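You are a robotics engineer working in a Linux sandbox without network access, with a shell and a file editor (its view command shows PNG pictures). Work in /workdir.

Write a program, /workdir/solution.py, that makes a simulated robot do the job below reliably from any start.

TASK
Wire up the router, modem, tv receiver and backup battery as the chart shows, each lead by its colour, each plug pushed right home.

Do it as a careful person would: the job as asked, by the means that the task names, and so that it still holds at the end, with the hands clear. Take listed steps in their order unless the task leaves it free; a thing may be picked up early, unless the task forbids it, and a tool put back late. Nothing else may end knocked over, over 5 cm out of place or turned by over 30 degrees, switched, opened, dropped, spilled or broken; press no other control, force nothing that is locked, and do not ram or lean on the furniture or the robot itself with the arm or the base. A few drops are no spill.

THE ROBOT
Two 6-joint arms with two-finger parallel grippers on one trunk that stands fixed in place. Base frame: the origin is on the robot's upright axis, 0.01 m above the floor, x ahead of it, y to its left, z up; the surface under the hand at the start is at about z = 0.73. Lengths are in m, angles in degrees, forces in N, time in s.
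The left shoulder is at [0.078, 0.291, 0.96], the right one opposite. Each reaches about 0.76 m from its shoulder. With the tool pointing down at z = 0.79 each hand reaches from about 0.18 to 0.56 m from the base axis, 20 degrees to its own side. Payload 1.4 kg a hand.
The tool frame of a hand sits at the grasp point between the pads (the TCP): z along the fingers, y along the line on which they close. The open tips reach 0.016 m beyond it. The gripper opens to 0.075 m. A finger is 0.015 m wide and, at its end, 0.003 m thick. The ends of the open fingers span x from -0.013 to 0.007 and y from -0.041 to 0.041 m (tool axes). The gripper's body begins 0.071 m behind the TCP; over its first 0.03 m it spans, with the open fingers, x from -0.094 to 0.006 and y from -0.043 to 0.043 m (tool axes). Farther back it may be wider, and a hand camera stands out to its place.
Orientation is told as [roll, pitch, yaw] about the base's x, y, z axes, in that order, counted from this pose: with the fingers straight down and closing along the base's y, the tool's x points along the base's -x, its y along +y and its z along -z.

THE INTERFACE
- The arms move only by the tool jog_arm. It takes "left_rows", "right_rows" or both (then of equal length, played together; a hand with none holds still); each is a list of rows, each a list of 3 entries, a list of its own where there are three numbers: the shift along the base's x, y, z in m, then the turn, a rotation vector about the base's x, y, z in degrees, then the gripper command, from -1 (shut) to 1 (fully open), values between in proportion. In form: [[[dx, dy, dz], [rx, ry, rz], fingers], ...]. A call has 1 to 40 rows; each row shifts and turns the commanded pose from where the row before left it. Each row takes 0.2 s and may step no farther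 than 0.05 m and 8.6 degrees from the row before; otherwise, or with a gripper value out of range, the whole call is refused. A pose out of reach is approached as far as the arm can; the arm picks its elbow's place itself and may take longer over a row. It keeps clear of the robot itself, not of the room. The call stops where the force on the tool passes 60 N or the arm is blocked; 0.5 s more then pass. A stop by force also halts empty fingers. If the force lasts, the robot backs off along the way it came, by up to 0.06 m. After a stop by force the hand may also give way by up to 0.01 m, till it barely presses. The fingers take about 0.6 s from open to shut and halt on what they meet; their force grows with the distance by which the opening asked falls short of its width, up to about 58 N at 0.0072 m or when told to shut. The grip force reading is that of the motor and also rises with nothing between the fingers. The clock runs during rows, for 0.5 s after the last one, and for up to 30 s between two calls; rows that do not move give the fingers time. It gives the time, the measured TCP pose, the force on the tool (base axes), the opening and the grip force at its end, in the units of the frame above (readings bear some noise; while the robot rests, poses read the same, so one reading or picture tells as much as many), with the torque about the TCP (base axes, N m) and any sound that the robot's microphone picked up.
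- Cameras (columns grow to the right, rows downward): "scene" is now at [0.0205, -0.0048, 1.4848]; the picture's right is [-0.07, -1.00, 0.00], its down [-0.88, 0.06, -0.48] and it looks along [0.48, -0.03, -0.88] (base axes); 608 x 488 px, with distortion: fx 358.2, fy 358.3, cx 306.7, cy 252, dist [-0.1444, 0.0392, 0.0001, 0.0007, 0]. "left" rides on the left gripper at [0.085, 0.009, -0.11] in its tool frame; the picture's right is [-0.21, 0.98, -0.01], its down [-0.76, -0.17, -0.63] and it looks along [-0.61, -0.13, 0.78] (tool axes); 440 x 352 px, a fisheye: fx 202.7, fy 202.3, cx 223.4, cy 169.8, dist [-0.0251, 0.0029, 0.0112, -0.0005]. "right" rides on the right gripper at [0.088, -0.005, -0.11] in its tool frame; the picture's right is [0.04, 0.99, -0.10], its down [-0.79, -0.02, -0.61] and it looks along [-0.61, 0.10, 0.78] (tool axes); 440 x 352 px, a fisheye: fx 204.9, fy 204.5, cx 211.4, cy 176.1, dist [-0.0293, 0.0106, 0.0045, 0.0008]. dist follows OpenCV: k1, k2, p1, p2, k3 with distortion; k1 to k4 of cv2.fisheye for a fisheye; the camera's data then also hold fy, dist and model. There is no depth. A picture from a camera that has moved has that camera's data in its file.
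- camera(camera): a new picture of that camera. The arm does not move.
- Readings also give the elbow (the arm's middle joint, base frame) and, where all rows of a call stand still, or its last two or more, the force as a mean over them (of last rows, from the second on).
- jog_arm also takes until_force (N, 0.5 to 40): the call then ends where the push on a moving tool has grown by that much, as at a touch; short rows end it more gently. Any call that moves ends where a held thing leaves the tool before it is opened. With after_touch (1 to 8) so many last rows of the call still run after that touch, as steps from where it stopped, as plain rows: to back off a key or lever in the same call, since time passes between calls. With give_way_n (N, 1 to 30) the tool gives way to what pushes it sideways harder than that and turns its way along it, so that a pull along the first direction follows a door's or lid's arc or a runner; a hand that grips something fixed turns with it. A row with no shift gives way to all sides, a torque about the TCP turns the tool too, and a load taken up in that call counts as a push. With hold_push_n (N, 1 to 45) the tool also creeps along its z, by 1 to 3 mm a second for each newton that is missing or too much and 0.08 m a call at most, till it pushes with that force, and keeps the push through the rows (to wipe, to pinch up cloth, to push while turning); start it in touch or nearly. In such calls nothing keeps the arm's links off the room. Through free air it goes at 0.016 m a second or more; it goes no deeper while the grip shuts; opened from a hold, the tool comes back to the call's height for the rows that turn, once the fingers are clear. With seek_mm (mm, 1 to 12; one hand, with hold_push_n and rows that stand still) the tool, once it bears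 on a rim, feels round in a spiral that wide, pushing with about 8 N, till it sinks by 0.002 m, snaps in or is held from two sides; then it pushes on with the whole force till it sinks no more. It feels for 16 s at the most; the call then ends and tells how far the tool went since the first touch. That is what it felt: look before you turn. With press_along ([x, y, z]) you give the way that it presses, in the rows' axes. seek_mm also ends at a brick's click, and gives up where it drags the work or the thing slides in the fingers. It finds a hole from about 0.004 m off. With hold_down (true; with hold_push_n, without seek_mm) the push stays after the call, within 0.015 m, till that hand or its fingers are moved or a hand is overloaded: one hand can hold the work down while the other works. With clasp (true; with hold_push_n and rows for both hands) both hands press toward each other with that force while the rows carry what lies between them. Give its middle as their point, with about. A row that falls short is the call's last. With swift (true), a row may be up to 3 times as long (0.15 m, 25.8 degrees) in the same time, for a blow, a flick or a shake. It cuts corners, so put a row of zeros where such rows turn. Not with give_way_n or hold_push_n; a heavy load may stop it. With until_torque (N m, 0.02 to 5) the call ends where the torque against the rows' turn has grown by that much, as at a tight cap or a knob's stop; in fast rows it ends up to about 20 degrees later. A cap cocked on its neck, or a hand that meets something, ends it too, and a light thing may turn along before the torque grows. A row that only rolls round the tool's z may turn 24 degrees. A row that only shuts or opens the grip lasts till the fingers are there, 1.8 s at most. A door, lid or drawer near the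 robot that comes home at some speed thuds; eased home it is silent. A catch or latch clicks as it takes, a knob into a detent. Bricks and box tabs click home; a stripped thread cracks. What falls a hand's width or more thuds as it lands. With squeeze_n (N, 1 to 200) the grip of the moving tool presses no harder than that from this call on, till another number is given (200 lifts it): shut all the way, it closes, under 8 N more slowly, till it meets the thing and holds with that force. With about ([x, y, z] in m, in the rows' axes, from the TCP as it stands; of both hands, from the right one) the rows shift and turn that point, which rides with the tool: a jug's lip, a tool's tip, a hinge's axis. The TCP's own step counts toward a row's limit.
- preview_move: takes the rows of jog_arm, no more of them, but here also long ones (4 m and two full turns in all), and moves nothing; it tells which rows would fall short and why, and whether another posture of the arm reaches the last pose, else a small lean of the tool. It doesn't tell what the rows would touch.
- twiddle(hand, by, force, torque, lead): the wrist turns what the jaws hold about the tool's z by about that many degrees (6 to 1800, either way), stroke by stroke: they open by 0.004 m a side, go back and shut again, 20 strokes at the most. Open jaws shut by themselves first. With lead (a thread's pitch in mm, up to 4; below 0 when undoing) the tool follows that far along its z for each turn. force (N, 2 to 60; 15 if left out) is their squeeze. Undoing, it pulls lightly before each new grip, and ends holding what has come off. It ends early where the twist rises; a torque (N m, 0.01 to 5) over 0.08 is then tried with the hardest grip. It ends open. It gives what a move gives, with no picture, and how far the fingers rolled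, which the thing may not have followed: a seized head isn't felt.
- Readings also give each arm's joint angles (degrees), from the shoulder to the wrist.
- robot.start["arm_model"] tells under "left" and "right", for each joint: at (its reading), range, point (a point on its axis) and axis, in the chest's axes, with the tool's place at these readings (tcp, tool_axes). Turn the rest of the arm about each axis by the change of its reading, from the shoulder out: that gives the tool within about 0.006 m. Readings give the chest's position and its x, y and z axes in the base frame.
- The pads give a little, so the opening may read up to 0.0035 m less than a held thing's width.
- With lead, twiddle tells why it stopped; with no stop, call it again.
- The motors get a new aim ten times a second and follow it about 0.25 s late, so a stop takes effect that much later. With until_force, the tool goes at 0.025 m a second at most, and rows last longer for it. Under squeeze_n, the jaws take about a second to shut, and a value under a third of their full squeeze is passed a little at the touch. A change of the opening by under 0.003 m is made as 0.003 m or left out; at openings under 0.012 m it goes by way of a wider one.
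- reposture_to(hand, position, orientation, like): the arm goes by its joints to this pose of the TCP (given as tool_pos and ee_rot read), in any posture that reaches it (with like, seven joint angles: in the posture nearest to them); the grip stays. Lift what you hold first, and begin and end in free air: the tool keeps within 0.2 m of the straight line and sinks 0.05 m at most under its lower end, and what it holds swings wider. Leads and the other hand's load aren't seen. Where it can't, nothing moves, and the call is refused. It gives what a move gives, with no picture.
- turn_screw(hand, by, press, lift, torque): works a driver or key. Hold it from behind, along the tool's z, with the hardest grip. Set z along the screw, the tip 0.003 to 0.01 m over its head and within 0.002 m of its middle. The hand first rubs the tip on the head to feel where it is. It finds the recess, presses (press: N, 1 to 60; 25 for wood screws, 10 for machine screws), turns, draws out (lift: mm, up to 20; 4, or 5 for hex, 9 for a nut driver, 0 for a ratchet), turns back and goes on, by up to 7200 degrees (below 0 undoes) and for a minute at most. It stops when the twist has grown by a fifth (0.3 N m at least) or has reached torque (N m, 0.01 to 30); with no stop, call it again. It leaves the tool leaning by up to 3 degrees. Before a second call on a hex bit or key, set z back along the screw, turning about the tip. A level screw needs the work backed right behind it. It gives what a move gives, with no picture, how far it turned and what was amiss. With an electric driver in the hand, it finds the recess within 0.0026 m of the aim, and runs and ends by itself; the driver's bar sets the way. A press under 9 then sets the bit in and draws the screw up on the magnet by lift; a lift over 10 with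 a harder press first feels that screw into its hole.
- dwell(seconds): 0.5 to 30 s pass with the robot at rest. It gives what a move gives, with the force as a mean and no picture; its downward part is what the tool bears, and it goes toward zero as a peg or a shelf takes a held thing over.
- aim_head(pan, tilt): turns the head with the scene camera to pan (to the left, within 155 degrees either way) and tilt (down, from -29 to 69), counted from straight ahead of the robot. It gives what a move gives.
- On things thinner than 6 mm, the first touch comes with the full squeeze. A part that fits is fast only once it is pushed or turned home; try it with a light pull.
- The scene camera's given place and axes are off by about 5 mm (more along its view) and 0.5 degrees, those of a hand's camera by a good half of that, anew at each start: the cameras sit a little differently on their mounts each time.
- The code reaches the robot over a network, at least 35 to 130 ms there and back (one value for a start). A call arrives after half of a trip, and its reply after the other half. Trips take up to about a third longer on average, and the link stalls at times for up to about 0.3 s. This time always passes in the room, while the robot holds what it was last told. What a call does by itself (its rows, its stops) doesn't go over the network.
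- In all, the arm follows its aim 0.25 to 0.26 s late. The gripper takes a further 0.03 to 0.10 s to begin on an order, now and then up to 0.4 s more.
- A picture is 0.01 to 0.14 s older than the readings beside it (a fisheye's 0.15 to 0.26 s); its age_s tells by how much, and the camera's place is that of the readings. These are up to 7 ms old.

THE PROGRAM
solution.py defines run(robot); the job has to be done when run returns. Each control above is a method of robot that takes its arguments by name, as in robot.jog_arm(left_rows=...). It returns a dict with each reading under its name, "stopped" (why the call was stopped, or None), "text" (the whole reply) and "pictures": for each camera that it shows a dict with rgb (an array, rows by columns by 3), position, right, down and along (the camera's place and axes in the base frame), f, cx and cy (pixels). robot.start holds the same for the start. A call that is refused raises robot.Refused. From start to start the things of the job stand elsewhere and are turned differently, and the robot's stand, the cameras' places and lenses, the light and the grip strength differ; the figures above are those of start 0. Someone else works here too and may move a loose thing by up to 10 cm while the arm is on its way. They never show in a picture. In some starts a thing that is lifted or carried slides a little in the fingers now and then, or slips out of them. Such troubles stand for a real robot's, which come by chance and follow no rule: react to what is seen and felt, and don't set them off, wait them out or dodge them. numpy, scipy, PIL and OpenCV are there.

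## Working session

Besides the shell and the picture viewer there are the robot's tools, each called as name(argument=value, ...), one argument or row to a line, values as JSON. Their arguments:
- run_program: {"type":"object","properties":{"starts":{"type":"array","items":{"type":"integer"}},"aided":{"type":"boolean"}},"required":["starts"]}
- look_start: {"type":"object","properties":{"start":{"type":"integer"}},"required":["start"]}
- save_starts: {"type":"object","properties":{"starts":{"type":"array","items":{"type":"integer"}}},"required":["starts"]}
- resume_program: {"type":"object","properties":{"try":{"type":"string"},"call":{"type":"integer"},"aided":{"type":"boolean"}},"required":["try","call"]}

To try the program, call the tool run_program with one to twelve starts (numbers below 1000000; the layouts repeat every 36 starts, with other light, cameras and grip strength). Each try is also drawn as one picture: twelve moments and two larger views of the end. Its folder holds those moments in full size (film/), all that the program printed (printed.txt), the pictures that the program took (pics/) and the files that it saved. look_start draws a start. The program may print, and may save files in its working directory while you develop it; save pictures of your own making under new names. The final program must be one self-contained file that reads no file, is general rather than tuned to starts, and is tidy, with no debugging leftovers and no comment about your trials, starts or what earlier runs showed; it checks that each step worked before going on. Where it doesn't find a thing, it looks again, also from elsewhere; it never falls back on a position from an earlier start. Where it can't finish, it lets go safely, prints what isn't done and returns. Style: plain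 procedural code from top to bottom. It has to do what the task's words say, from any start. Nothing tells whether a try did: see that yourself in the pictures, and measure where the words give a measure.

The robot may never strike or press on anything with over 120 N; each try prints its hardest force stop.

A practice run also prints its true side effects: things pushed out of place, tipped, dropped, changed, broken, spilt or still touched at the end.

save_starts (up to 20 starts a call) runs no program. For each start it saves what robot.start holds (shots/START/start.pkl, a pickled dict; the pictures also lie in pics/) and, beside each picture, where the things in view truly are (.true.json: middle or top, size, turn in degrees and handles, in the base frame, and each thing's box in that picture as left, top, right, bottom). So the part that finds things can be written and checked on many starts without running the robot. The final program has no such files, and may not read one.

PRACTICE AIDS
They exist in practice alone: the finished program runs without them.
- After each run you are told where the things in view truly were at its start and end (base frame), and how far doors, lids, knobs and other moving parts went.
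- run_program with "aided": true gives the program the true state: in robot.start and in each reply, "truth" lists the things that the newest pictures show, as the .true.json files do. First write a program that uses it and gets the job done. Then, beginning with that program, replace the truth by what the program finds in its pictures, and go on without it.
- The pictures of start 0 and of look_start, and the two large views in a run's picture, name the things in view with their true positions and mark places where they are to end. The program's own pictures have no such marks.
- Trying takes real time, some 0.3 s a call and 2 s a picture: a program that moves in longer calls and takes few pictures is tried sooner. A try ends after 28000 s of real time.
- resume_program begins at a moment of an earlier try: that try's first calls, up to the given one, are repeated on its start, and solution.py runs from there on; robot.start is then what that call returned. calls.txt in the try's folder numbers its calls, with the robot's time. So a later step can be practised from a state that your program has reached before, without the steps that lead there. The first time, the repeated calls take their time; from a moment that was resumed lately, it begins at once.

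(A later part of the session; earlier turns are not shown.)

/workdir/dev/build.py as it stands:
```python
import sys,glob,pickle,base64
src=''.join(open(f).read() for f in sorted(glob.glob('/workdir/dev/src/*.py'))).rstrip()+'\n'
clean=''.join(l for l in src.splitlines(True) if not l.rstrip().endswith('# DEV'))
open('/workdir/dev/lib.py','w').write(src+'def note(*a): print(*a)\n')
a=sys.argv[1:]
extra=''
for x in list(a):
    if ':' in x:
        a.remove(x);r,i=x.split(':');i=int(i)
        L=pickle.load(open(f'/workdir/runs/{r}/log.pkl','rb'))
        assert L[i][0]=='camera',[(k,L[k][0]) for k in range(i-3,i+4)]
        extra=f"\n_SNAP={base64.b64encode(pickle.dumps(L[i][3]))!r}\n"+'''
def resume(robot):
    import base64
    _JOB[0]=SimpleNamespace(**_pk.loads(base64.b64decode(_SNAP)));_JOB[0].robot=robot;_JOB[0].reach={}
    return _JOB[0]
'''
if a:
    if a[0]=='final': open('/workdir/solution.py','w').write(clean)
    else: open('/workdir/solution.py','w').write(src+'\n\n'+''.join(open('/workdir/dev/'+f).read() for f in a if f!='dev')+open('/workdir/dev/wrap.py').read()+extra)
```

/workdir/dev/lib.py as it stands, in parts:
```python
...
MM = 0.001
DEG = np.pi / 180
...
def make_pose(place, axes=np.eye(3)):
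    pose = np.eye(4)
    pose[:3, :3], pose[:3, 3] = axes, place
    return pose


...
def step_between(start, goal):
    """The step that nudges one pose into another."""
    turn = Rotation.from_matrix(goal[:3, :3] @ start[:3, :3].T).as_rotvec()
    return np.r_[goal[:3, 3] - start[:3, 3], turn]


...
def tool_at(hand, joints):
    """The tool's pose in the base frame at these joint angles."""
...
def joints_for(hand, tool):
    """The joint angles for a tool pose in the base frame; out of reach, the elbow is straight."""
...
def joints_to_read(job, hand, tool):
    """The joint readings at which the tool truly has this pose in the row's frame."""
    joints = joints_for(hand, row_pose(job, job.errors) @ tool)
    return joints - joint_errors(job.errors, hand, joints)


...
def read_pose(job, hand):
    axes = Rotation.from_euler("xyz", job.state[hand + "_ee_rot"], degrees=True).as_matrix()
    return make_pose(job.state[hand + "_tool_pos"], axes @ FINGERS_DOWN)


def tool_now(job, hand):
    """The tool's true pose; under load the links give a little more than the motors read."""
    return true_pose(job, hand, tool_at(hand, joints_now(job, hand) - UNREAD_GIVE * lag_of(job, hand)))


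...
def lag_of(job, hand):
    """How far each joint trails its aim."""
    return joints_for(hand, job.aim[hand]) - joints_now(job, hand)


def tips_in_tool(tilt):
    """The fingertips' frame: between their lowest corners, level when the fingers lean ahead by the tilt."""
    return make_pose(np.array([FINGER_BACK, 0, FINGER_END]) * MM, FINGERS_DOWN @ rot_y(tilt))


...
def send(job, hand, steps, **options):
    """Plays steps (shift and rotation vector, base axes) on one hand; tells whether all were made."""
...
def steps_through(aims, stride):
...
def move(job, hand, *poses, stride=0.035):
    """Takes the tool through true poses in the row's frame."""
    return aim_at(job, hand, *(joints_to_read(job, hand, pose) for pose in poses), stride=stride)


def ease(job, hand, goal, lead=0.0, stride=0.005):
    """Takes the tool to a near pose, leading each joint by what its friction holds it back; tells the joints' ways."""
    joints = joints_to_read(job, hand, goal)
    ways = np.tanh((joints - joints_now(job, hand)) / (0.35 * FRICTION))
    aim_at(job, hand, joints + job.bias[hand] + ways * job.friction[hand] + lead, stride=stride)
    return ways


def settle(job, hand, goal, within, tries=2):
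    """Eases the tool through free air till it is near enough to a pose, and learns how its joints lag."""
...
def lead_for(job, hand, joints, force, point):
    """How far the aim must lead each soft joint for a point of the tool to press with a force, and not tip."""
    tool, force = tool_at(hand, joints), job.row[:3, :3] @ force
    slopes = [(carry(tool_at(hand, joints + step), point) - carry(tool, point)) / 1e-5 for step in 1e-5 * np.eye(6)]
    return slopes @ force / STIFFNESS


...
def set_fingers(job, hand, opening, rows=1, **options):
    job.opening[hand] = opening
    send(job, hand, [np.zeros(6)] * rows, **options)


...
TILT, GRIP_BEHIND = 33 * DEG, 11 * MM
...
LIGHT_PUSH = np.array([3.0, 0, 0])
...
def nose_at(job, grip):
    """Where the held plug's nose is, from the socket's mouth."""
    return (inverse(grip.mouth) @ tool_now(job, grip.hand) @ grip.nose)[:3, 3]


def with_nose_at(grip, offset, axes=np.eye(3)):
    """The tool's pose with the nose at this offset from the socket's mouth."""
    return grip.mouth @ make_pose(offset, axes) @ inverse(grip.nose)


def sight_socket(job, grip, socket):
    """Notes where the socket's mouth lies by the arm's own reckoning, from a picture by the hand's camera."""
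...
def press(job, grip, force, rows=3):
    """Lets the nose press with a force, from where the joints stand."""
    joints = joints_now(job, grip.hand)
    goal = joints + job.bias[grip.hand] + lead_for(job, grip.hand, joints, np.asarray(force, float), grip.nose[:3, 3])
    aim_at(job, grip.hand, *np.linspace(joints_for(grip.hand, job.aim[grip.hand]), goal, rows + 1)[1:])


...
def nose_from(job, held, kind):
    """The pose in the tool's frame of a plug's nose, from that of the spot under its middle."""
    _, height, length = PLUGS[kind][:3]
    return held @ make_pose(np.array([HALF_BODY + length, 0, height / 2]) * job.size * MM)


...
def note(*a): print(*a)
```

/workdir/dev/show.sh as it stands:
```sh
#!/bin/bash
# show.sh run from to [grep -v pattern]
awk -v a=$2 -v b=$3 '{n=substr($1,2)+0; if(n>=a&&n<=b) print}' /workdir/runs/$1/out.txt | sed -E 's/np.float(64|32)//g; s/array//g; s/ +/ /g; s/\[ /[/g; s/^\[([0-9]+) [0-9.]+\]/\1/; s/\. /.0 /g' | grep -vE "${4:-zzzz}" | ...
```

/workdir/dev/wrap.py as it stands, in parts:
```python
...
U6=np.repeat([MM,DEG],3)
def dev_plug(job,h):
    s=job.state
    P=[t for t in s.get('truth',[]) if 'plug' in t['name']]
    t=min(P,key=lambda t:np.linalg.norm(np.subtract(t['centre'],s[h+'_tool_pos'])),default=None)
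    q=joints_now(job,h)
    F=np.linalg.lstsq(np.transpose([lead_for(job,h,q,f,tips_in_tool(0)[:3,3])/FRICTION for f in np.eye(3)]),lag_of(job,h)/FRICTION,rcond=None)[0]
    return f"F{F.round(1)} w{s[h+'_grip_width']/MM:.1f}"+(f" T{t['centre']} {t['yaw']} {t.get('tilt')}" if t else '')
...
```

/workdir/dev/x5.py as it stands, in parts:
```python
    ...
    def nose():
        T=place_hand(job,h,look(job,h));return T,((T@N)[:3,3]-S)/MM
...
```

```bash
cd /workdir/dev; for s in 38 39; do W=150 ./show.sh 018_start$s 0 2000 | grep -E "sight|light|push|rest|IN |heard|NEXT" | awk '/NEXT/{n=$0;next} /sight/{print n; n=""} {print}' | grep -v '^$' | cut -c1-130 | head -64; echo; done
```

```text
30 NEXT green round [-96.0 122.] 88 0.74 L 84 to BACKUP BATTERY 9 V 0
39 sight [0.69 -1.76 0.61 0.07 -0.37 -0.08] nose [-14.26 6.93 6.08] F[4.3 0.6 -8.3] w10.9 T[0.402, -0.218, 0.78] -95.0 91
43 light [3.2 0.6 1.4]
44 push 6 0 0 [4.26 0.35 -0.07 -0.15 -1.14 0.14] F[7.8 -0.2 -3.3] w10.9 T[0.421, -0.226, 0.774] -96.0 93
45 push 10 0 0 [9.4 0.39 -0.56 0.09 -2.11 -0.24] F[8.9 -0.2 -0.3] w10.9 T[0.426, -0.227, 0.773] -96.0 93
46 heard snap
46 push 13 0 0 [11.49 0.43 -1.11 -0.02 -1.68 -0.07] F[12.6 -0.3 -1.9] w10.9 T[0.428, -0.227, 0.773] -96.0 92
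48 rest [12.1 1.9 -0.4] F[0.8 -0.1 -1.1] w10.9 T[0.428, -0.227, 0.773] -96.0 92
48 IN BACKUP BATTERY 9 V green round right off [2.3 1.9 -0.4]
52 NEXT green round [-156.0 74.] 70 0.72 L 78 to ROUTER POWER 0
61 sight [0.76 -0.93 1.18 0.18 -0.23 -0.11] nose [-15.56 8.69 6.53] F[3.3 0.4 -5.5] w11.2 T[0.413, -0.098, 0.782] -95.0 90
64 light [4.5 0.7 1.1]
65 push 6 0 0 [5.76 -0.09 -1.15 -0.29 -0.77 -0.0 ] F[7.5 -0.1 -2.1] w11.2 T[0.434, -0.109, 0.774] -96.0 92
66 heard snap
66 push 10 0 0 [13.53 -0.97 -1.79 0.54 -1.85 -0.48] F[9.2 -0.2 -0.5] w11.2 T[0.442, -0.11, 0.773] -97.0 93
68 rest [13.9 -0.5 -0.9] F[0.9 0.1 -1.4] w11.2 T[0.442, -0.11, 0.773] -97.0 92
68 IN ROUTER POWER green round right off [4.1 -0.5 -0.9]
95 NEXT yellow network [-102.0 -220.] -60 0.8 L 98 to MODEM LAN 2
104 sight [-0.46 -0.65 1.47 0.11 -0.22 -0.08] nose [-10.94 4.29 3.73] F[3.2 -0.7 -6.0 ] w13.6 T[0.381, -0.396, 0.778] -97.0 91
108 light [6.0 1.6 2.4]
109 push 6 0 0 [6.63 2.64 0.83 0.31 -1.5 0.1 ] F[9.2 -0.5 -6.0 ] w13.6 T[0.398, -0.402, 0.775] -97.0 92
110 push 10 0 0 [14.53 3.63 0.87 0.01 -3.15 0.21] F[9.0 -0.6 -0.6] w13.6 T[0.405, -0.403, 0.774] -97.0 91
111 heard snap
111 push 13 0 0 [18.92 4.26 0.04 0.13 -2.84 0.26] F[11.6 -0.4 -1.3] w13.6 T[0.41, -0.403, 0.774] -97.0 90
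113 rest [19.3 0.3 0.8] F[1.1 -0.3 -1.7] w13.6 T[0.41, -0.403, 0.774] -97.0 90
113 IN MODEM LAN yellow network right off [4.9 0.3 0.8]
117 NEXT yellow network [-172.0 204.] 110 0.79 L 102 to ROUTER WAN 0
126 sight [0.94 -1.06 0.42 0.17 -0.29 -0.11] nose [-15.62 8.44 5.91] F[1.9 0.1 -3.3] w13.6 T[0.417, -0.047, 0.78] -95.0 91
130 light [5.7 -0.6 1.2]
131 push 6 0 0 [12.88 -0.05 0.63 0.47 -1.47 -0.39] F[5.9 -0.5 0.1] w13.6 T[0.444, -0.058, 0.774] -96.0 89
132 heard snap
132 push 10 0 0 [18.66 -0.78 0.73 -0.0 -1.35 -0.44] F[9.4 -0.1 -1.1] w13.6 T[0.45, -0.059, 0.774] -96.0 89
134 rest [17.0 1.8 1.1] F[0.9 -0.1 -0.9] w13.6 T[0.45, -0.058, 0.774] -97.0 89
134 IN ROUTER WAN yellow network right off [2.6 1.8 1.1]
161 NEXT red round [-132.0 248.] 86 0.8 L 121 to BACKUP BATTERY 5 V 2
170 sight [0.04 0.86 0.93 0.39 -0.36 0.18] nose [-14.56 2.55 8.4 ] F[1.1 0.3 -2.4] w10.9 T[0.441, 0.123, 0.783] 85.0 90
174 light [5.9 -2.9 -0.4]
175 push 6 0 0 [11.99 -2.07 -0.71 0.41 -0.23 -0.14] F[5.2 -0.6 -0.9] w10.9 T[0.465, 0.118, 0.774] 83.0 91
176 heard snap
176 push 10 0 0 [15.36 -2.07 -1.2 -0.1 0.23 -0.21] F[9.7 -0.2 -1.2] w10.9 T[0.468, 0.117, 0.774] 84.0 91
178 rest [14.1 -1.1 -0.7] F[0.5 0.0 -0.4] w10.9 T[0.468, 0.117, 0.774] 84.0 90
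178 IN TV RECEIVER POWER red round right off [4.3 -1.1 -0.7]

41 NEXT green round [-140.0 46.] 92 0.82 L 84 to ROUTER POWER 1
50 sight [1.96 1.09 1.22 -0.04 -0.18 0.14] nose [-15.8 1.61 6.34] F[1.5 0.3 -2.8] w11.2 T[0.433, 0.037, 0.767] -86.0 91
54 light [5.2 0.5 1.5]
55 push 6 0 0 [5.68 -0.01 -0.24 -0.41 -0.93 0.16] F[6.5 0.1 0.3] w11.2 T[0.453, 0.037, 0.761] -86.0 92
56 push 10 0 0 [10.2 -0.88 -2.89 0.35 -1.7 -0.3 ] F[9.4 -0.2 -0.3] w11.2 T[0.458, 0.037, 0.759] -86.0 93
57 heard snap
57 push 13 0 0 [13.79 -1.18 -2.88 -0.01 -1.65 -0.22] F[12.4 -0.1 -1.3] w11.2 T[0.462, 0.037, 0.759] -86.0 93
59 rest [14.1 -0.8 -0.7] F[0.3 -0.0 -0.9] w11.2 T[0.462, 0.037, 0.759] -86.0 93
59 IN ROUTER POWER green round right off [4.7 -0.8 -0.7]
75 NEXT green round [-80.0 -64.] -25 0.84 L 75 to BACKUP BATTERY 9 V 1
83 sight [1.05 -0.91 0.23 -0.05 -0.02 -0.05] nose [-14.53 1.72 8.19] F[1.8 0.3 -4.6] w11.0 T[0.44, -0.082, 0.768] -87.0 91
87 light [4.6 2.9 1.1]
88 push 6 0 0 [6.31 1.25 -0.15 -0.24 -0.95 -0.15] F[6.8 -0.2 -2.0 ] w11.0 T[0.461, -0.082, 0.76] -86.0 92
89 heard snap
89 push 10 0 0 [13.24 1.14 -1.85 0.37 -1.79 -0.29] F[8.4 -0.2 0.5] w11.0 T[0.468, -0.082, 0.759] -86.0 93
91 rest [13.6 1.1 -0.1] F[0.4 0.0 -0.7] w11.0 T[0.468, -0.082, 0.759] -86.0 93
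91 IN BACKUP BATTERY 9 V green round right off [4.1 1.1 -0.1]
176 NEXT red round [-84.0 282.] 76 0.81 L 97 to BACKUP BATTERY 5 V 1
184 sight [1.44 0.91 -0.18 0.29 -0.64 -0.24] nose [-13.94 -1.42 4.78] F[1.9 -0.1 -4.1] w11.0 T[0.426, 0.26, 0.764] -87.0 91
188 light [2.3 -0.0 0.6]
190 push 6 0 0 [4.59 2.21 0.42 -0.43 -0.73 0.24] F[7.0 0.2 -2.5] w11.0 T[0.444, 0.263, 0.759] -88.0 92
191 push 10 0 0 [6.92 2.47 -0.11 -0.27 -1.03 0.01] F[8.9 0.4 -0.3] w11.0 T[0.447, 0.264, 0.759] -89.0 92
192 heard snap
192 push 13 0 0 [9.21 2.63 -0.57 -0.14 -1.21 0.15] F[11.6 0.3 -0.5] w11.0 T[0.449, 0.264, 0.759] -89.0 93
194 rest [10.0 -0.8 0.4] F[-0.1 -0.1 0.1] w11.0 T[0.449, 0.264, 0.759] -89.0 93
194 IN TV RECEIVER POWER red round left off [0.5 -0.8 0.4]
267 NEXT black round [30.0 -462.] -9 0.69 L 75 to BACKUP BATTERY 12 V 0
276 sight [0.88 -0.71 0.67 0.14 -0.54 -0.1 ] nose [-13.69 7.63 7.48] F[3.6 0.1 -6.5] w11.2 T[0.443, -0.128, 0.766] 94.0 90
280 light [-5.7 1.9 -6.0 ]
283 push 6 0 0 [2.44 4.81 -3.78 -0.58 3.31 -0.45] F[6.5 0.2 -2.3] w11.2 T[0.459, -0.129, 0.758] 93.0 93
284 push 10 0 0 [5.01 4.38 -4.09 -0.18 3.42 -0.22] F[10.6 -0.2 -2.9] w11.0 T[0.462, -0.13, 0.758] 93.0 93
285 push 13 0 0 [4.43 4.66 -4.73 -0.33 4.37 0.25] F[14.5 -0.1 -4.2] w11.0 T[0.462, -0.13, 0.758] 94.0 93
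286 push 16 0 0 [4.23 4.82 -4.84 -0.26 4.36 0.16] F[18.5 0.4 -5.2] w11.0 T[0.462, -0.13, 0.758] 94.0 93
287 push 18 0 0 [3.93 4.86 -5.09 -0.19 4.42 0.11] F[20.5 0.3 -5.2] w11.0 T[0.462, -0.13, 0.758] 94.0 93
288 push 17 4 0 [4.69 4.87 -5.55 -0.19 7.83 0.21] F[17.4 0.1 -3.3] w11.0 T[0.462, -0.13, 0.76] 93.0 97
289 push 17 -4 0 [3.93 4.62 -5.62 -0.77 0.94 0.09] F[19.7 0.1 -2.5] w11.0 T[0.462, -0.13, 0.757] 94.0 90
290 push 18 0 3 [4.5 4.93 -5.64 -0.12 3.62 2.98] F[18.6 -0.3 -3.6] w11.0 T[0.462, -0.131, 0.758] 96.0 92
291 push 18 0 -3 [3.95 4.56 -5.63 0.11 3.6 -2.72] F[18.2 -0.3 -3.0 ] w11.0 T[0.462, -0.129, 0.758] 91.0 92
293 rest [4.0 3.8 -2.8] F[1.5 -0.1 -2.2] w11.0 T[0.461, -0.129, 0.758] 90.0 93
295 sight [-0.09 1.49 0.42 0.09 -0.27 0.17] nose [-7.94 2.23 -3.86] F[1.1 -0.1 0.7] w11.0 T[0.449, -0.132, 0.754] 93.0 90
299 light [2.3 0.9 -1.1]
309 push 6 0 0 [5.74 2.43 0.89 0.1 0.07 0.14] F[9.8 0.0 -5.9] w11.0 T[0.462, -0.13, 0.76] 94.0 90
310 push 10 0 0 [5.28 2.45 -0.12 -0.31 -0.44 -0.01] F[12.8 -0.1 -4.7] w11.0 T[0.462, -0.13, 0.76] 94.0 89
311 push 13 0 0 [5.32 2.66 -0.86 -0.22 -0.41 0.02] F[15.8 0.1 -5.5] w11.0 T[0.462, -0.13, 0.76] 94.0 89
312 push 16 0 0 [5.16 2.54 -0.86 -0.25 -0.4 0.06] F[18.6 0.2 -5.7] w11.0 T[0.462, -0.13, 0.76] 94.0 89
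313 push 18 0 0 [5.08 2.63 -1.32 -0.2 -0.26 0.04] F[20.2 0.1 -5.4] w11.0 T[0.462, -0.13, 0.76] 94.0 89
314 push 17 4 0 [5.36 2.67 -1.89 0.04 3.42 0.03] F[17.8 0.1 -3.8] w11.0 T[0.462, -0.13, 0.761] 94.0 93
315 push 17 -4 0 [4.62 2.54 -1.03 -0.97 -3.81 0.11] F[20.0 0.3 -3.0 ] w11.0 T[0.462, -0.13, 0.758] 95.0 86
316 push 18 0 3 [5.14 2.54 -2.58 -0.05 -0.81 2.94] F[18.6 -0.2 -3.3] w11.0 T[0.462, -0.131, 0.759] 97.0 89
317 push 18 0 -3 [4.71 2.75 -2.22 -0.31 -0.31 -2.44] F[19.5 0.1 -4.4] w11.0 T[0.462, -0.129, 0.759] 92.0 89
319 rest [4.6 1.4 0.1] F[1.8 0.1 -2.2] w11.0 T[0.46, -0.129, 0.759] 91.0 90
326 NEXT black round [-106.0 -360.] -79 0.82 L 71 to MODEM POWER 1
335 sight [-0.31 0.21 0.3 0.24 -0.05 -0.1 ] nose [-10.33 3.7 9.97] F[3.9 -0.3 -8.0 ] w11.2 T[0.455, -0.204, 0.77] 92.0 91
339 light [1.5 -1.4 -0.7]
381 NEXT black round [-94.0 -252.] -15 0.76 L 69 to MODEM POWER 2
390 sight [-0.2 -0.05 0.35 0.2 -0.23 -0.14] nose [-10.21 3.45 11.35] F[4.3 -0.2 -8.9] w11.0 T[0.453, -0.204, 0.772] 93.0 91
393 light [3.4 -1.1 -0.6]
394 push 6 0 0 [8.16 0.46 -2.29 0.32 0.51 0.3 ] F[6.5 -0.4 -2.2] w11.0 T[0.472, -0.206, 0.76] 94.0 90
395 heard snap
395 push 10 0 0 [12.05 0.23 -3.03 0.12 0.04 -0.13] F[9.9 -0.4 -2.1] w11.0 T[0.476, -0.206, 0.76] 94.0 91
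397 rest [12.3 0.5 -1.4] F[1.7 -0.2 -2.5] w11.0 T[0.476, -0.206, 0.76] 94.0 91
397 IN MODEM POWER black round right off [2.8 0.5 -1.4]
```

```bash
cd /workdir/dev; cat > x6.py <<'EOF'
def finish(job):
    job.state=job.robot.start
    hand='right';socket=job.sockets[6]
    grip=SimpleNamespace(hand=hand,nose=nose_from(job,tips_in_tool(TILT)@make_pose([12.7*MM,0,0]),'round'))
    set_fingers(job,hand,0)
    sight_socket(job,grip,socket)
    settle(job, hand, with_nose_at(grip, [-5 * MM, 0, 0]), 1.5 * MM)
    ease(job, hand, with_nose_at(grip, [3 * MM, 0, 0]), stride=0.003)
    press(job, grip, LIGHT_PUSH)
    for force in (6,10,14,18,20,22,24,26,28,30,32,34,36,38,40):
        goal = with_nose_at(grip, nose_at(job, grip) + [3 * MM, 0, 0])
        lead = lead_for(job, grip.hand, joints_to_read(job, grip.hand, goal), np.array([force, 0, 0]), grip.nose[:3, 3])
        a0=job.aim[hand]
        ease(job, grip.hand, goal, lead, stride=0.03)
        s=step_between(read_pose(job,hand),job.aim[hand])
        note("push", force, step_between(grip.mouth, tool_now(job, grip.hand) @ grip.nose) / U6, dev_plug(job, grip.hand),(lag_of(job,hand)/DEG).round(1),round(np.linalg.norm(s[:3]),3),round(np.linalg.norm(s[3:])/DEG),job.state[hand+'_ft_force'],(joints_for(hand,job.aim[hand])/DEG).round())
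        if job.state['stopped']: note(job.state['text']);break
    press(job,grip,[0,0,0],5)
    note(dev_plug(job,hand))
EOF
python3 build.py dev x6.py 018_start36:42; sed -n 40,46p ../runs/018_start36/calls.txt | cut -c1-150
```

```text
40 68.9 s jog_arm
41 73.1 s jog_arm
42 73.5 s camera
43 74.8 s jog_arm
44 75.6 s jog_arm
45 76.8 s jog_arm
46 78.0 s jog_arm
```

resume_program(
  try="018_start36",
  call=42,
  aided=true,
)

```text
start 36: the program ran to its end; ended at 89 s after 16 calls; force stops 0; side effects: net green lead b is still touched; picture: runs/019_start36/film.png
truly, at the start (base frame, m): blue lead middle [0.55, 0.386, 0.733]; blue network plug middle [0.452, 0.408, 0.736], turned 59.0 degrees; blue network plug middle [0.45, 0.439, 0.736], turned 69.0 degrees; red lead middle [0.472, 0.292, 0.732]; red round plug middle [0.325, 0.261, 0.736], turned 39.0 degrees; red flat plug middle [0.33, 0.346, 0.735], turned 83.0 degrees; green lead middle [0.312, 0.064, 0.733]; green round plug middle [0.322, 0.186, 0.736], turned -18.0 degrees; green round plug middle [0.402, 0.135, 0.736], turned -32.0 degrees; black lead middle [0.574, -0.392, 0.733]; black round plug middle [0.518, -0.448, 0.736], turned 92.0 degrees; black round plug middle [0.465, -0.444, 0.736], turned 118.0 degrees; yellow lead middle [0.501, -0.453, 0.735]; yellow network plug middle [0.349, -0.493, 0.736], turned 90.0 degrees; yellow network plug middle [0.35, -0.397, 0.736], turned 39.0 degrees
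truly, at the end (base frame, m): blue lead middle [0.55, 0.386, 0.733]; blue network plug middle [0.452, 0.408, 0.736], turned 59.0 degrees; blue network plug middle [0.45, 0.439, 0.736], turned 69.0 degrees; red lead middle [0.472, 0.292, 0.732]; red round plug middle [0.325, 0.261, 0.736], turned 39.0 degrees; red flat plug middle [0.33, 0.346, 0.735], turned 83.0 degrees; green lead middle [0.326, -0.032, 0.738]; green round plug middle [0.317, 0.132, 0.736], turned -6.0 degrees; green round plug middle [0.464, -0.106, 0.759], turned -92.0 degrees; black lead middle [0.574, -0.392, 0.733]; black round plug middle [0.518, -0.448, 0.736], turned 92.0 degrees; black round plug middle [0.465, -0.444, 0.736], turned 118.0 degrees; yellow lead middle [0.501, -0.453, 0.735]; yellow network plug middle [0.349, -0.493, 0.736], turned 90.0 degrees; yellow network plug middle [0.35, -0.397, 0.736], turned 39.0 degrees; wiring chart middle [0.799, -0.046, 0.856], turned -95.0 degrees
```

```bash
cd /workdir/dev; W=230 ./show.sh 019_start36 0 200; grep -v '^\[' ../runs/019_start36/out.txt | head -40 | cut -c1-300
```

```text
2 sight [0.51 -1.0 0.4 0.15 -0.39 -0.23] nose [-14.79 7.47 7.44] F[2.7 0.3 -5.2] w11.1 T[0.436, -0.098, 0.765] -91.0 91
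7 push 6 [5.05 -0.88 1.53 -0.62 0.22 0.15] F[6.7 0.4 -3.2] w11.1 T[0.455, -0.105, 0.76] -92.0 91 [-1.4 0.3 -2.6 -6.1 -1.8 0.2] 0.047 9 [-7.6, 0.6, -1.2] [30.0 33.0 24.0 -96.0 -20.0 -32.]
8 push 10 [5.46 -1.79 0.86 -0.2 0.59 0.05] F[11.3 0.5 -3.3] w11.1 T[0.455, -0.105, 0.76] -92.0 90 [-1.8 -0.4 -2.7 -11.7 -4.0 0.2] 0.078 16 [-10.4, 0.3, -0.3] [29.0 33.0 23.0 -102.0 -22.0 -32.]
9 push 14 [5.13 -2.63 0.76 -0.29 0.64 -0.09] F[15.6 0.4 -4.1] w11.1 T[0.455, -0.105, 0.76] -92.0 90 [-2.4 -0.6 -3.3 -16.3 -5.9 0.6] 0.105 21 [-11.7, 2.7, 1.4] [29.0 32.0 23.0 -107.0 -24.0 -31.]
10 push 18 [5.93 -3.5 0.62 -0.18 0.27 -0.15] F[18.7 0.3 -3.5] w11.1 T[0.456, -0.105, 0.759] -92.0 91 [-3.0 -1.2 -4.3 -20.0 -7.4 0.5] 0.134 27 [-16.9, 0.4, -2.1] [28.0 32.0 22.0 -111.0 -25.0 -31.]
11 push 20 [5.86 -3.92 0.16 -0.11 0.39 0.05] F[20.0 0.1 -3.3] w11.1 T[0.456, -0.106, 0.759] -91.0 91 [-3.3 -1.2 -5.5 -21.3 -8.4 0.4] 0.15 30 [-18.6, 1.0, -0.7] [27.0 32.0 21.0 -113.0 -26.0 -31.]
12 push 22 [9.3 -4.59 -0.84 -0.06 -0.23 -0.3 ] F[20.5 -0.1 -1.6] w11.1 T[0.459, -0.106, 0.758] -92.0 91 [-3.3 -1.8 -5.6 -22.7 -8.9 0.5] 0.161 32 [-15.9, 3.1, -2.5] [27.0 31.0 21.0 -115.0 -27.0 -31.]
13 push 24 [10.88 -5.28 -0.84 -0.02 -0.06 -0.1 ] F[23.3 -0.0 -2.7] w11.1 T[0.461, -0.106, 0.758] -92.0 91 [-3.8 -1.6 -7.0 -25.1 -9.8 0.4] 0.183 36 [-24.9, -1.4, -5.0] [26.0 32.0 19.0 -117.0 -28.0 -31.]
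14 push 26 [11.2 -5.8 -1.43 0.11 0.07 -0.06] F[25.1 -0.2 -2.5] w11.1 T[0.461, -0.106, 0.758] -91.0 91 [-4.1 -1.8 -7.7 -27.2 -10.8 0.5] 0.199 39 [-33.2, -3.1, -1.0] [26.0 32.0 18.0 -120.0 -28.0 -30.]
15 heard snap
15 STOPPED right stopped in row 1 (right hand): the arm was blocked; the commanded pose is now the measured one {}
15 push 28 [14.03 -0.97 -0.23 1.87 0.61 0.2 ] F[0.0 0.0 0.] w11.1 T[0.464, -0.106, 0.759] -92.0 90 [0.0 0.0 0.0 0.0 0.0 0.] 0.0 0 [-0.4, -0.7, -3.5] [30.0 34.0 26.0 -91.0 -15.0 -31.]
15 clock: 87.6
left_tool_pos: [0.1798, 0.5951, 0.9444]
left_ee_rot: [0.8, -19.1, 68.2]
left_ft_force: [0.6, 0.0, -0.6]
left_ft_torque: [0.01, 0.05, 0.02]
left_grip_width: 0.0601
left_finger_force: 0.0
left_joint angles: [-67.5, 2.6, 0.0, 109.8, 48.5, 91.0, 0.7]
left_elbow: [0.072, 0.329, 1.2242]
right_tool_pos: [0.4508, -0.1024, 0.775]
right_ee_rot: [5.6, -34.3, -7.6]
right_ft_force: [-0.4, -0.7, -3.5]
right_ft_torque: [-0.1, 0.19, 0.0]
right_grip_width: 0.0111
right_finger_force: 58.1
right_joint angles: [29.7, 33.7, 0.0, 115.5, -0.8, 105.2, 31.2]
right_elbow: [0.205, -0.2171, 1.1802]
right joints allow a turn about the tool's z of: [80.0, -150.0]
chest position: [0.0003, 0.0001, 0.9601]
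chest axes: [[1.0, 0.0, -0.0002], [0.0, 1.0, 0.0], [0.0002, 0.0, 1.0]]
head pan, tilt: [-4.9, 59.3]
heard: snap
stops so far: 1
stopped in row 1 (right hand): the arm was blocked; the commanded pose is now the measured one
16 F[-0.1 -0.1 -0.1] w11.1 T[0.464, -0.106, 0.759] -92.0 90
left_tool_pos: [0.1798, 0.5951, 0.9444]
left_ee_rot: [0.8, -19.1, 68.2]
left_ft_force: [0.6, 0.0, -0.6]
left_ft_torque: [0.01, 0.05, 0.02]
left_grip_width: 0.0601
left_finger_force: 0.0
left_joint angles: [-67.5, 2.6, 0.0, 109.8, 48.5, 91.0, 0.7]
left_elbow: [0.072, 0.329, 1.2242]
right_tool_pos: [0.4508, -0.1024, 0.775]
right_ee_rot: [5.6, -34.3, -7.6]
right_ft_force: [-0.4, -0.7, -3.5]
right_ft_torque: [-0.1, 0.19, 0.0]
right_grip_width: 0.0111
right_finger_force: 58.1
right_joint angles: [29.7, 33.7, 0.0, 115.5, -0.8, 105.2, 31.2]
right_elbow: [0.205, -0.2171, 1.1802]
right joints allow a turn about the tool's z of: [80.0, -150.0]
chest position: [0.0003, 0.0001, 0.9601]
chest axes: [[1.0, 0.0, -0.0002], [0.0, 1.0, 0.0], [0.0002, 0.0, 1.0]]
head pan, tilt: [-4.9, 59.3]
heard: snap
stops so far: 1
stopped in row 1 (right hand): the arm was blocked; the commanded pose is now the measured one
```

```bash
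cd /workdir/dev; cat > x6.py <<'EOF'
def finish(job):
    job.state=job.robot.start
    hand='right';socket=job.sockets[6]
    grip=SimpleNamespace(hand=hand,nose=nose_from(job,tips_in_tool(TILT)@make_pose([12.7*MM,0,0]),'round'))
    set_fingers(job,hand,0)
    sight_socket(job,grip,socket)
    settle(job, hand, with_nose_at(grip, [-5 * MM, 0, 0]), 1.5 * MM)
    ease(job, hand, with_nose_at(grip, [3 * MM, 0, 0]), stride=0.003)
    press(job, grip, LIGHT_PUSH)
    def aimfor(force):
        goal = with_nose_at(grip, nose_at(job, grip) + [3 * MM, 0, 0]);q=joints_to_read(job, grip.hand, goal)
        return tool_at(hand,q+job.bias[hand]+lead_for(job, grip.hand, q, np.array([force, 0, 0]), grip.nose[:3, 3]))
    def tell(w):
        note(w, step_between(grip.mouth, tool_now(job, grip.hand) @ grip.nose) / U6, dev_plug(job, grip.hand),job.state[hand+'_ft_force'],job.state[hand+'_ft_torque'],job.state['text'].split('head pan, tilt')[1].replace('\n',' | '))
    for force in (6,12,18):
        send(job,hand,steps_through([job.aim[hand],aimfor(force)],0.02));tell(force)
    s=step_between(job.aim[hand],aimfor(30))
    rows=[[[0,0,0],(s[3:]/DEG/12).tolist(),-1]]*12
    job.state=job.robot.jog_arm(right_rows=rows,hold_push_n=40,press_along=job.row[:3,0].tolist(),hold_down=True);tell('hp1')
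    job.state=job.robot.dwell(seconds=0.6);tell('dwell')
    job.state=job.robot.jog_arm(right_rows=rows,hold_push_n=40,press_along=job.row[:3,0].tolist(),hold_down=True);tell('hp2')
    job.state=job.robot.dwell(seconds=0.6);tell('dwell')
    job.state=job.robot.jog_arm(right_rows=[[[0,0,0],[0,0,0],-1]]*3,hold_push_n=40,press_along=job.row[:3,0].tolist());tell('hp3')
    job.state=job.robot.dwell(seconds=0.6);tell('dwell')
    job.state=job.robot.jog_arm(right_rows=[[[0,0,0],[0,0,0],-1]]*3);tell('plain')
EOF
python3 build.py dev x6.py 018_start36:42
```

```text
(no output)
```

resume_program(
  try="018_start36",
  call=42,
  aided=true,
)

```text
start 36: the program ran to its end; ended at 94 s after 16 calls; force stops 1, the hardest at 60 N; side effects: net green lead b is still touched; picture: runs/020_start36/film.png
truly, at the start (base frame, m): blue lead middle [0.55, 0.386, 0.733]; blue network plug middle [0.452, 0.408, 0.736], turned 59.0 degrees; blue network plug middle [0.45, 0.439, 0.736], turned 69.0 degrees; red lead middle [0.472, 0.292, 0.732]; red round plug middle [0.325, 0.261, 0.736], turned 39.0 degrees; red flat plug middle [0.33, 0.346, 0.735], turned 83.0 degrees; green lead middle [0.312, 0.064, 0.733]; green round plug middle [0.322, 0.186, 0.736], turned -18.0 degrees; green round plug middle [0.402, 0.135, 0.736], turned -32.0 degrees; black lead middle [0.574, -0.392, 0.733]; black round plug middle [0.518, -0.448, 0.736], turned 92.0 degrees; black round plug middle [0.465, -0.444, 0.736], turned 118.0 degrees; yellow lead middle [0.501, -0.453, 0.735]; yellow network plug middle [0.349, -0.493, 0.736], turned 90.0 degrees; yellow network plug middle [0.35, -0.397, 0.736], turned 39.0 degrees
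truly, at the end (base frame, m): blue lead middle [0.55, 0.386, 0.733]; blue network plug middle [0.452, 0.408, 0.736], turned 59.0 degrees; blue network plug middle [0.45, 0.439, 0.736], turned 69.0 degrees; red lead middle [0.472, 0.292, 0.732]; red round plug middle [0.325, 0.261, 0.736], turned 39.0 degrees; red flat plug middle [0.33, 0.346, 0.735], turned 83.0 degrees; green lead middle [0.326, -0.032, 0.737]; green round plug middle [0.317, 0.132, 0.736], turned -6.0 degrees; green round plug middle [0.464, -0.106, 0.757], turned -92.0 degrees; black lead middle [0.574, -0.392, 0.733]; black round plug middle [0.518, -0.448, 0.736], turned 92.0 degrees; black round plug middle [0.465, -0.444, 0.736], turned 118.0 degrees; yellow lead middle [0.501, -0.453, 0.735]; wiring chart middle [0.799, -0.046, 0.856], turned -95.0 degrees
```

```bash
cd /workdir/dev; W=520 ./show.sh 020_start36 0 200
```

```text
2 sight [0.55 -1.25 0.41 0.15 -0.38 -0.24] nose [-14.79 7.47 7.43] F[2.7 0.3 -5.2] w11.1 T[0.436, -0.098, 0.765] -91.0 91
7 6 [4.61 -1.02 2.02 0.28 -0.15 -0.24] F[5.4 -0.5 -0.4] w11.1 T[0.455, -0.105, 0.761] -92.0 91 [-10.2, -2.6, -2.5] [0.07, 0.04, -0.08] : [-4.9, 59.3]
8 12 [4.64 -2.31 2.14 0.04 -0.04 -0.18] F[11.5 -0.2 -1.1] w11.1 T[0.455, -0.106, 0.761] -92.0 91 [-14.7, -2.2, -4.1] [0.05, 0.03, -0.09] : [-4.9, 59.3]
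9 18 [4.55 -3.42 1.69 -0.12 0.06 -0.17] F[17.2 -0.2 -0.9] w11.1 T[0.455, -0.106, 0.761] -92.0 91 [-18.2, 0.2, -1.7] [-0.1, 0.36, -0.06] : [-4.9, 59.3]
10 hp1 [8.08 -1.56 -4.11 -1.31 -0.7 -0.06] F[14.9 -0.1 2.4] w11.1 T[0.464, -0.106, 0.758] -92.0 93 [-0.3, -0.3, 0.8] [-0.02, 0.23, 0.03] : [-4.9, 59.3] | heard: snap | stops so far: 1 | stopped in row 9 (right hand): the arm was blocked; the commanded pose is now the measured one
11 dwell [8.1 -1.29 -3.96 -1.23 -0.81 -0.0 ] F[14.8 -0.2 2.4] w11.1 T[0.464, -0.106, 0.758] -92.0 93 [0.8, 1.0, 1.2] [0.04, 0.23, 0.06] : [-4.9, 59.3] | stops so far: 1
12 hp2 [10.71 -5.55 -10.32 -2.57 -3.39 -1.03] F[10.5 -0.3 5.1] w11.1 T[0.464, -0.106, 0.757] -93.0 95 [-38.1, -4.2, 40.0] [-0.04, -0.05, -0.19] : [-4.9, 59.3] | stops so far: 1
13 dwell [7.87 -1.68 -4.61 -2.12 -2.36 -0.19] F[14.1 0.0 1.3] w11.1 T[0.464, -0.106, 0.757] -93.0 94 [-0.2, 0.5, 4.0] [0.04, 0.28, 0.08] : [-4.9, 59.3] | stops so far: 2, the hardest at 60 N | stopped (right hand): the force on the tool passed its limit at 60 N (the readings are from after the stop); the commanded pose is now the measured one
14 hp3 [8.76 -2.43 -5.7 -3.57 -0.59 0.35] F[16.2 1.3 0.5] w11.1 T[0.464, -0.106, 0.758] -92.0 93 [-15.5, -3.4, 10.7] [-0.06, -0.3, -0.1] : [-4.9, 59.3] | stops so far: 2, the hardest at 60 N
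15 dwell [8.76 -2.43 -5.7 -3.57 -0.59 0.35] F[16.2 1.3 0.5] w11.1 T[0.464, -0.106, 0.757] -92.0 93 [-13.1, -2.2, 9.8] [-0.05, -0.25, -0.16] : [-4.9, 59.3] | stops so far: 2, the hardest at 60 N
16 plain [8.76 -2.43 -5.7 -3.57 -0.59 0.35] F[16.2 1.3 0.5] w11.1 T[0.464, -0.106, 0.757] -92.0 93 [-13.4, -2.2, 9.8] [-0.02, -0.18, -0.12] : [-4.9, 59.3] | stops so far: 2, the hardest at 60 N
```

```bash
cd /workdir/dev; cat > x6.py <<'EOF'
def finish(job):
    job.state=job.robot.start
    hand='right';socket=job.sockets[6]
    grip=SimpleNamespace(hand=hand,nose=nose_from(job,tips_in_tool(TILT)@make_pose([12.7*MM,0,0]),'round'))
    set_fingers(job,hand,0)
    sight_socket(job,grip,socket)
    def aimfor(force,d=3):
        goal = with_nose_at(grip, nose_at(job, grip) + [d * MM, 0, 0]);q=joints_to_read(job, grip.hand, goal)
        return tool_at(hand,q+job.bias[hand]+lead_for(job, grip.hand, q, np.array(force,float), grip.nose[:3, 3]))
    def tell(w):
        s=step_between(read_pose(job,hand),job.aim[hand])
        note(w, (step_between(grip.mouth, tool_now(job, grip.hand) @ grip.nose) / U6).round(1), dev_plug(job, grip.hand),round(np.linalg.norm(s[:3]),3),round(np.linalg.norm(s[3:])/DEG))
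    def to(f,d=3):
        send(job,hand,steps_through([job.aim[hand],aimfor(f,d)],0.03));tell(f)
    def enter():
        ease(job, hand, with_nose_at(grip, [-5 * MM, 0, 0]))
        ease(job, hand, with_nose_at(grip, [3 * MM, 0, 0]), stride=0.003)
        press(job, grip, LIGHT_PUSH);job.sounds='';tell('light')
    def out():
        to([0,0,0],0)
        for f in (8,14,18,22,26,30):
            to([-f,0,max(0,f-20)],-2)
            if nose_at(job,grip)[0]<0: break
        move(job,hand,with_nose_at(grip, [-14 * MM, 0, 0]))
    enter()
    for f in ([10,0,0],[18,0,-6],[22,0,-12],[24,0,-12],[26,0,-12],[28,0,-12],[30,0,-12],[32,0,-12],[34,0,-14],[36,0,-16],[38,0,-19],[40,0,-22]):
        to(f)
        if job.state['stopped']: break
    out();enter()
    for f0 in (14,18):
        to([8,0,0]);to([f0,0,5])
        s=step_between(job.aim[hand],aimfor([f0+20,0,5]));s*=min(25.5*DEG/np.linalg.norm(s[3:]),.149/np.linalg.norm(s[:3]))
        send(job,hand,[s],swift=True);tell('swift')
        if 'snap' in job.sounds: break
EOF
python3 build.py dev x6.py 018_start36:42
```

```text
(no output)
```

resume_program(
  try="018_start36",
  call=42,
  aided=true,
)

```text
start 36: the program ran to its end; ended at 107 s after 33 calls; force stops 0; side effects: net green lead b is still touched; picture: runs/021_start36/film.png
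truly, at the start (base frame, m): blue lead middle [0.55, 0.386, 0.733]; blue network plug middle [0.452, 0.408, 0.736], turned 59.0 degrees; blue network plug middle [0.45, 0.439, 0.736], turned 69.0 degrees; red lead middle [0.472, 0.292, 0.732]; red round plug middle [0.325, 0.261, 0.736], turned 39.0 degrees; red flat plug middle [0.33, 0.346, 0.735], turned 83.0 degrees; green lead middle [0.312, 0.064, 0.733]; green round plug middle [0.322, 0.186, 0.736], turned -18.0 degrees; green round plug middle [0.402, 0.135, 0.736], turned -32.0 degrees; black lead middle [0.574, -0.392, 0.733]; black round plug middle [0.518, -0.448, 0.736], turned 92.0 degrees; black round plug middle [0.465, -0.444, 0.736], turned 118.0 degrees; yellow lead middle [0.501, -0.453, 0.735]; yellow network plug middle [0.349, -0.493, 0.736], turned 90.0 degrees; yellow network plug middle [0.35, -0.397, 0.736], turned 39.0 degrees
truly, at the end (base frame, m): blue lead middle [0.55, 0.386, 0.733]; blue network plug middle [0.452, 0.408, 0.736], turned 59.0 degrees; blue network plug middle [0.45, 0.439, 0.736], turned 69.0 degrees; red lead middle [0.472, 0.292, 0.732]; red round plug middle [0.325, 0.261, 0.736], turned 39.0 degrees; red flat plug middle [0.33, 0.346, 0.735], turned 83.0 degrees; green lead middle [0.341, -0.05, 0.734]; green round plug middle [0.318, 0.112, 0.736], turned 0.0 degrees; green round plug middle [0.461, -0.114, 0.781], turned -99.0 degrees; black lead middle [0.574, -0.392, 0.733]; black round plug middle [0.518, -0.448, 0.736], turned 92.0 degrees; black round plug middle [0.465, -0.444, 0.736], turned 118.0 degrees; yellow lead middle [0.501, -0.453, 0.735]; yellow network plug middle [0.35, -0.397, 0.736], turned 39.0 degrees; wiring chart middle [0.799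, -0.046, 0.856], turned -95.0 degrees
```

```bash
cd /workdir/dev; W=150 ./show.sh 021_start36 0 200
```

```text
2 sight [0.55 -1.25 0.41 0.15 -0.38 -0.24] nose [-14.79 7.47 7.43] F[2.7 0.3 -5.2] w11.1 T[0.436, -0.098, 0.765] -91.0 91
5 light [4.2 1.4 4.0 0.4 -0.8 -0.2] F[2.5 -0.1 -0.4] w11.1 T[0.455, -0.104, 0.762] -92.0 92 0.018 4
6 [10, 0, 0] [4.6 -0.4 3.6 -0.0 -0.3 -0.4] F[8.9 -0.3 0.0 ] w11.1 T[0.455, -0.104, 0.762] -92.0 91 0.079 15
7 [18, 0, -6] [4.6 -1.6 2.8 -0.2 -0.1 -0.2] F[16.0 -0.2 -6.2] w11.1 T[0.455, -0.104, 0.762] -92.0 91 0.101 20
8 [22, 0, -12] [8.7 -3.2 -1.6 0.7 -0.4 -0.5] F[16.4 -0.8 -7.9] w11.1 T[0.459, -0.106, 0.758] -92.0 92 0.092 19
9 [24, 0, -12] [9.2 -3.9 -2.2 0.4 -0.3 -0.2] F[20.6 -0.3 -11.8] w11.1 T[0.459, -0.106, 0.758] -92.0 92 0.109 22
10 [26, 0, -12] [9.0 -4.4 -2.2 0.3 -0.2 -0.3] F[22.9 -0.3 -12.3] w11.1 T[0.459, -0.106, 0.758] -92.0 92 0.125 25
11 [28, 0, -12] [10.4 -4.4 -2.1 0.6 -0.2 -0.3] F[24.5 -0.4 -11.6] w11.1 T[0.461, -0.106, 0.758] -92.0 92 0.138 28
12 heard snap
12 [30, 0, -12] [12.8 -5.0 -2.0 0.6 -0.6 -0.2] F[25.9 -0.4 -11.2] w11.1 T[0.463, -0.106, 0.758] -92.0 92 0.152 31
13 [32, 0, -12] [13.7 -5.4 -2.2 0.6 -0.5 -0.4] F[28.1 -0.5 -11.4] w11.1 T[0.464, -0.106, 0.758] -92.0 92 0.169 34
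14 [34, 0, -14] [13.7 -5.7 -2.4 0.6 -0.5 -0.4] F[29.9 -0.5 -13.7] w11.1 T[0.464, -0.106, 0.758] -92.0 92 0.171 35
15 [36, 0, -16] [13.8 -5.8 -2.8 0.6 -0.2 -0.5] F[31.8 -0.4 -15.7] w11.1 T[0.464, -0.106, 0.758] -92.0 92 0.174 36
16 [38, 0, -19] [13.6 -5.8 -3.1 0.6 -0.2 -0.3] F[33.5 -0.3 -18.9] w11.1 T[0.464, -0.106, 0.758] -92.0 92 0.17 36
17 [40, 0, -22] [13.9 -6.0 -3.4 0.6 -0.2 -0.4] F[35.0 -0.2 -21.7] w11.1 T[0.464, -0.106, 0.758] -92.0 92 0.166 35
18 [0, 0, 0] [13.1 0.8 -0.9 1.5 -0.4 0.3] F[0.0 -1.2 -0.3] w11.1 T[0.464, -0.106, 0.758] -92.0 92 0.007 1
19 [-8, 0, 0] [10.8 4.3 -1.1 1.7 0.0 0.7] F[-8.3 -1.3 1.4] w11.1 T[0.464, -0.106, 0.758] -92.0 92 0.059 12
20 [-14, 0, 0] [10.3 5.9 -0.9 1.5 -0.2 0.3] F[-14.2 -1.1 1.9] w11.1 T[0.464, -0.106, 0.758] -92.0 92 0.103 22
21 [-18, 0, 0] [8.6 5.4 -2.0 1.3 0.1 0.2] F[-17.9 -1.0 2.3] w11.1 T[0.464, -0.106, 0.758] -93.0 92 0.13 27
22 [-22, 0, 2] [8.1 6.3 -1.8 1.4 0.0 0.3] F[-20.9 -1.0 3.8] w11.1 T[0.464, -0.106, 0.758] -93.0 92 0.148 31
23 heard pop
23 [-26, 0, 6] [-73.5 0.9 -29.8 -4.4 14.0 5.4] F[-9.5 -1.0 -1.4] w11.8 T[0.38, -0.108, 0.736] -87.0 90 0.077 17
27 light [4.7 -0.2 4.3 0.1 -0.8 -0.2] F[2.6 0.1 -0.2] w10.9 T[0.455, -0.106, 0.765] -95.0 107 0.02 4
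28 [8, 0, 0] [4.5 -1.9 3.9 -0.2 -0.6 -0.2] F[6.9 -0.2 -0.4] w10.9 T[0.455, -0.106, 0.765] -95.0 107 0.065 12
29 [14, 0, 5] [4.4 -3.4 4.6 -0.5 -0.3 -0.2] F[13.9 0.0 3.8] w10.9 T[0.455, -0.106, 0.766] -94.0 106 0.143 27
30 STOPPED right stopped in row 1 (right hand): the arm was blocked; the commanded pose is now the measured one {}
30 swift [1.6 -5.0 14.7 0.1 0.8 -0.3] F[0.0 0.0 0.] w10.9 T[0.452, -0.11, 0.776] -95.0 105 0.0 0
31 [8, 0, 0] [5.1 -4.2 9.1 -0.8 -0.0 0.4] F[5.7 -0.2 3.0 ] w10.9 T[0.455, -0.108, 0.771] -94.0 106 0.064 13
32 [18, 0, 5] [5.2 -6.7 7.9 -1.6 -0.2 0.4] F[17.8 0.7 3.7] w10.9 T[0.455, -0.108, 0.77] -94.0 106 0.173 34
33 STOPPED right stopped in row 1 (right hand): the arm was blocked; the commanded pose is now the measured one {}
33 swift [15.4 -7.7 24.9 -0.7 -1.8 -0.5] F[0.0 0.0 0.] w11.1 T[0.461, -0.114, 0.786] -99.0 155 0.0 0
```

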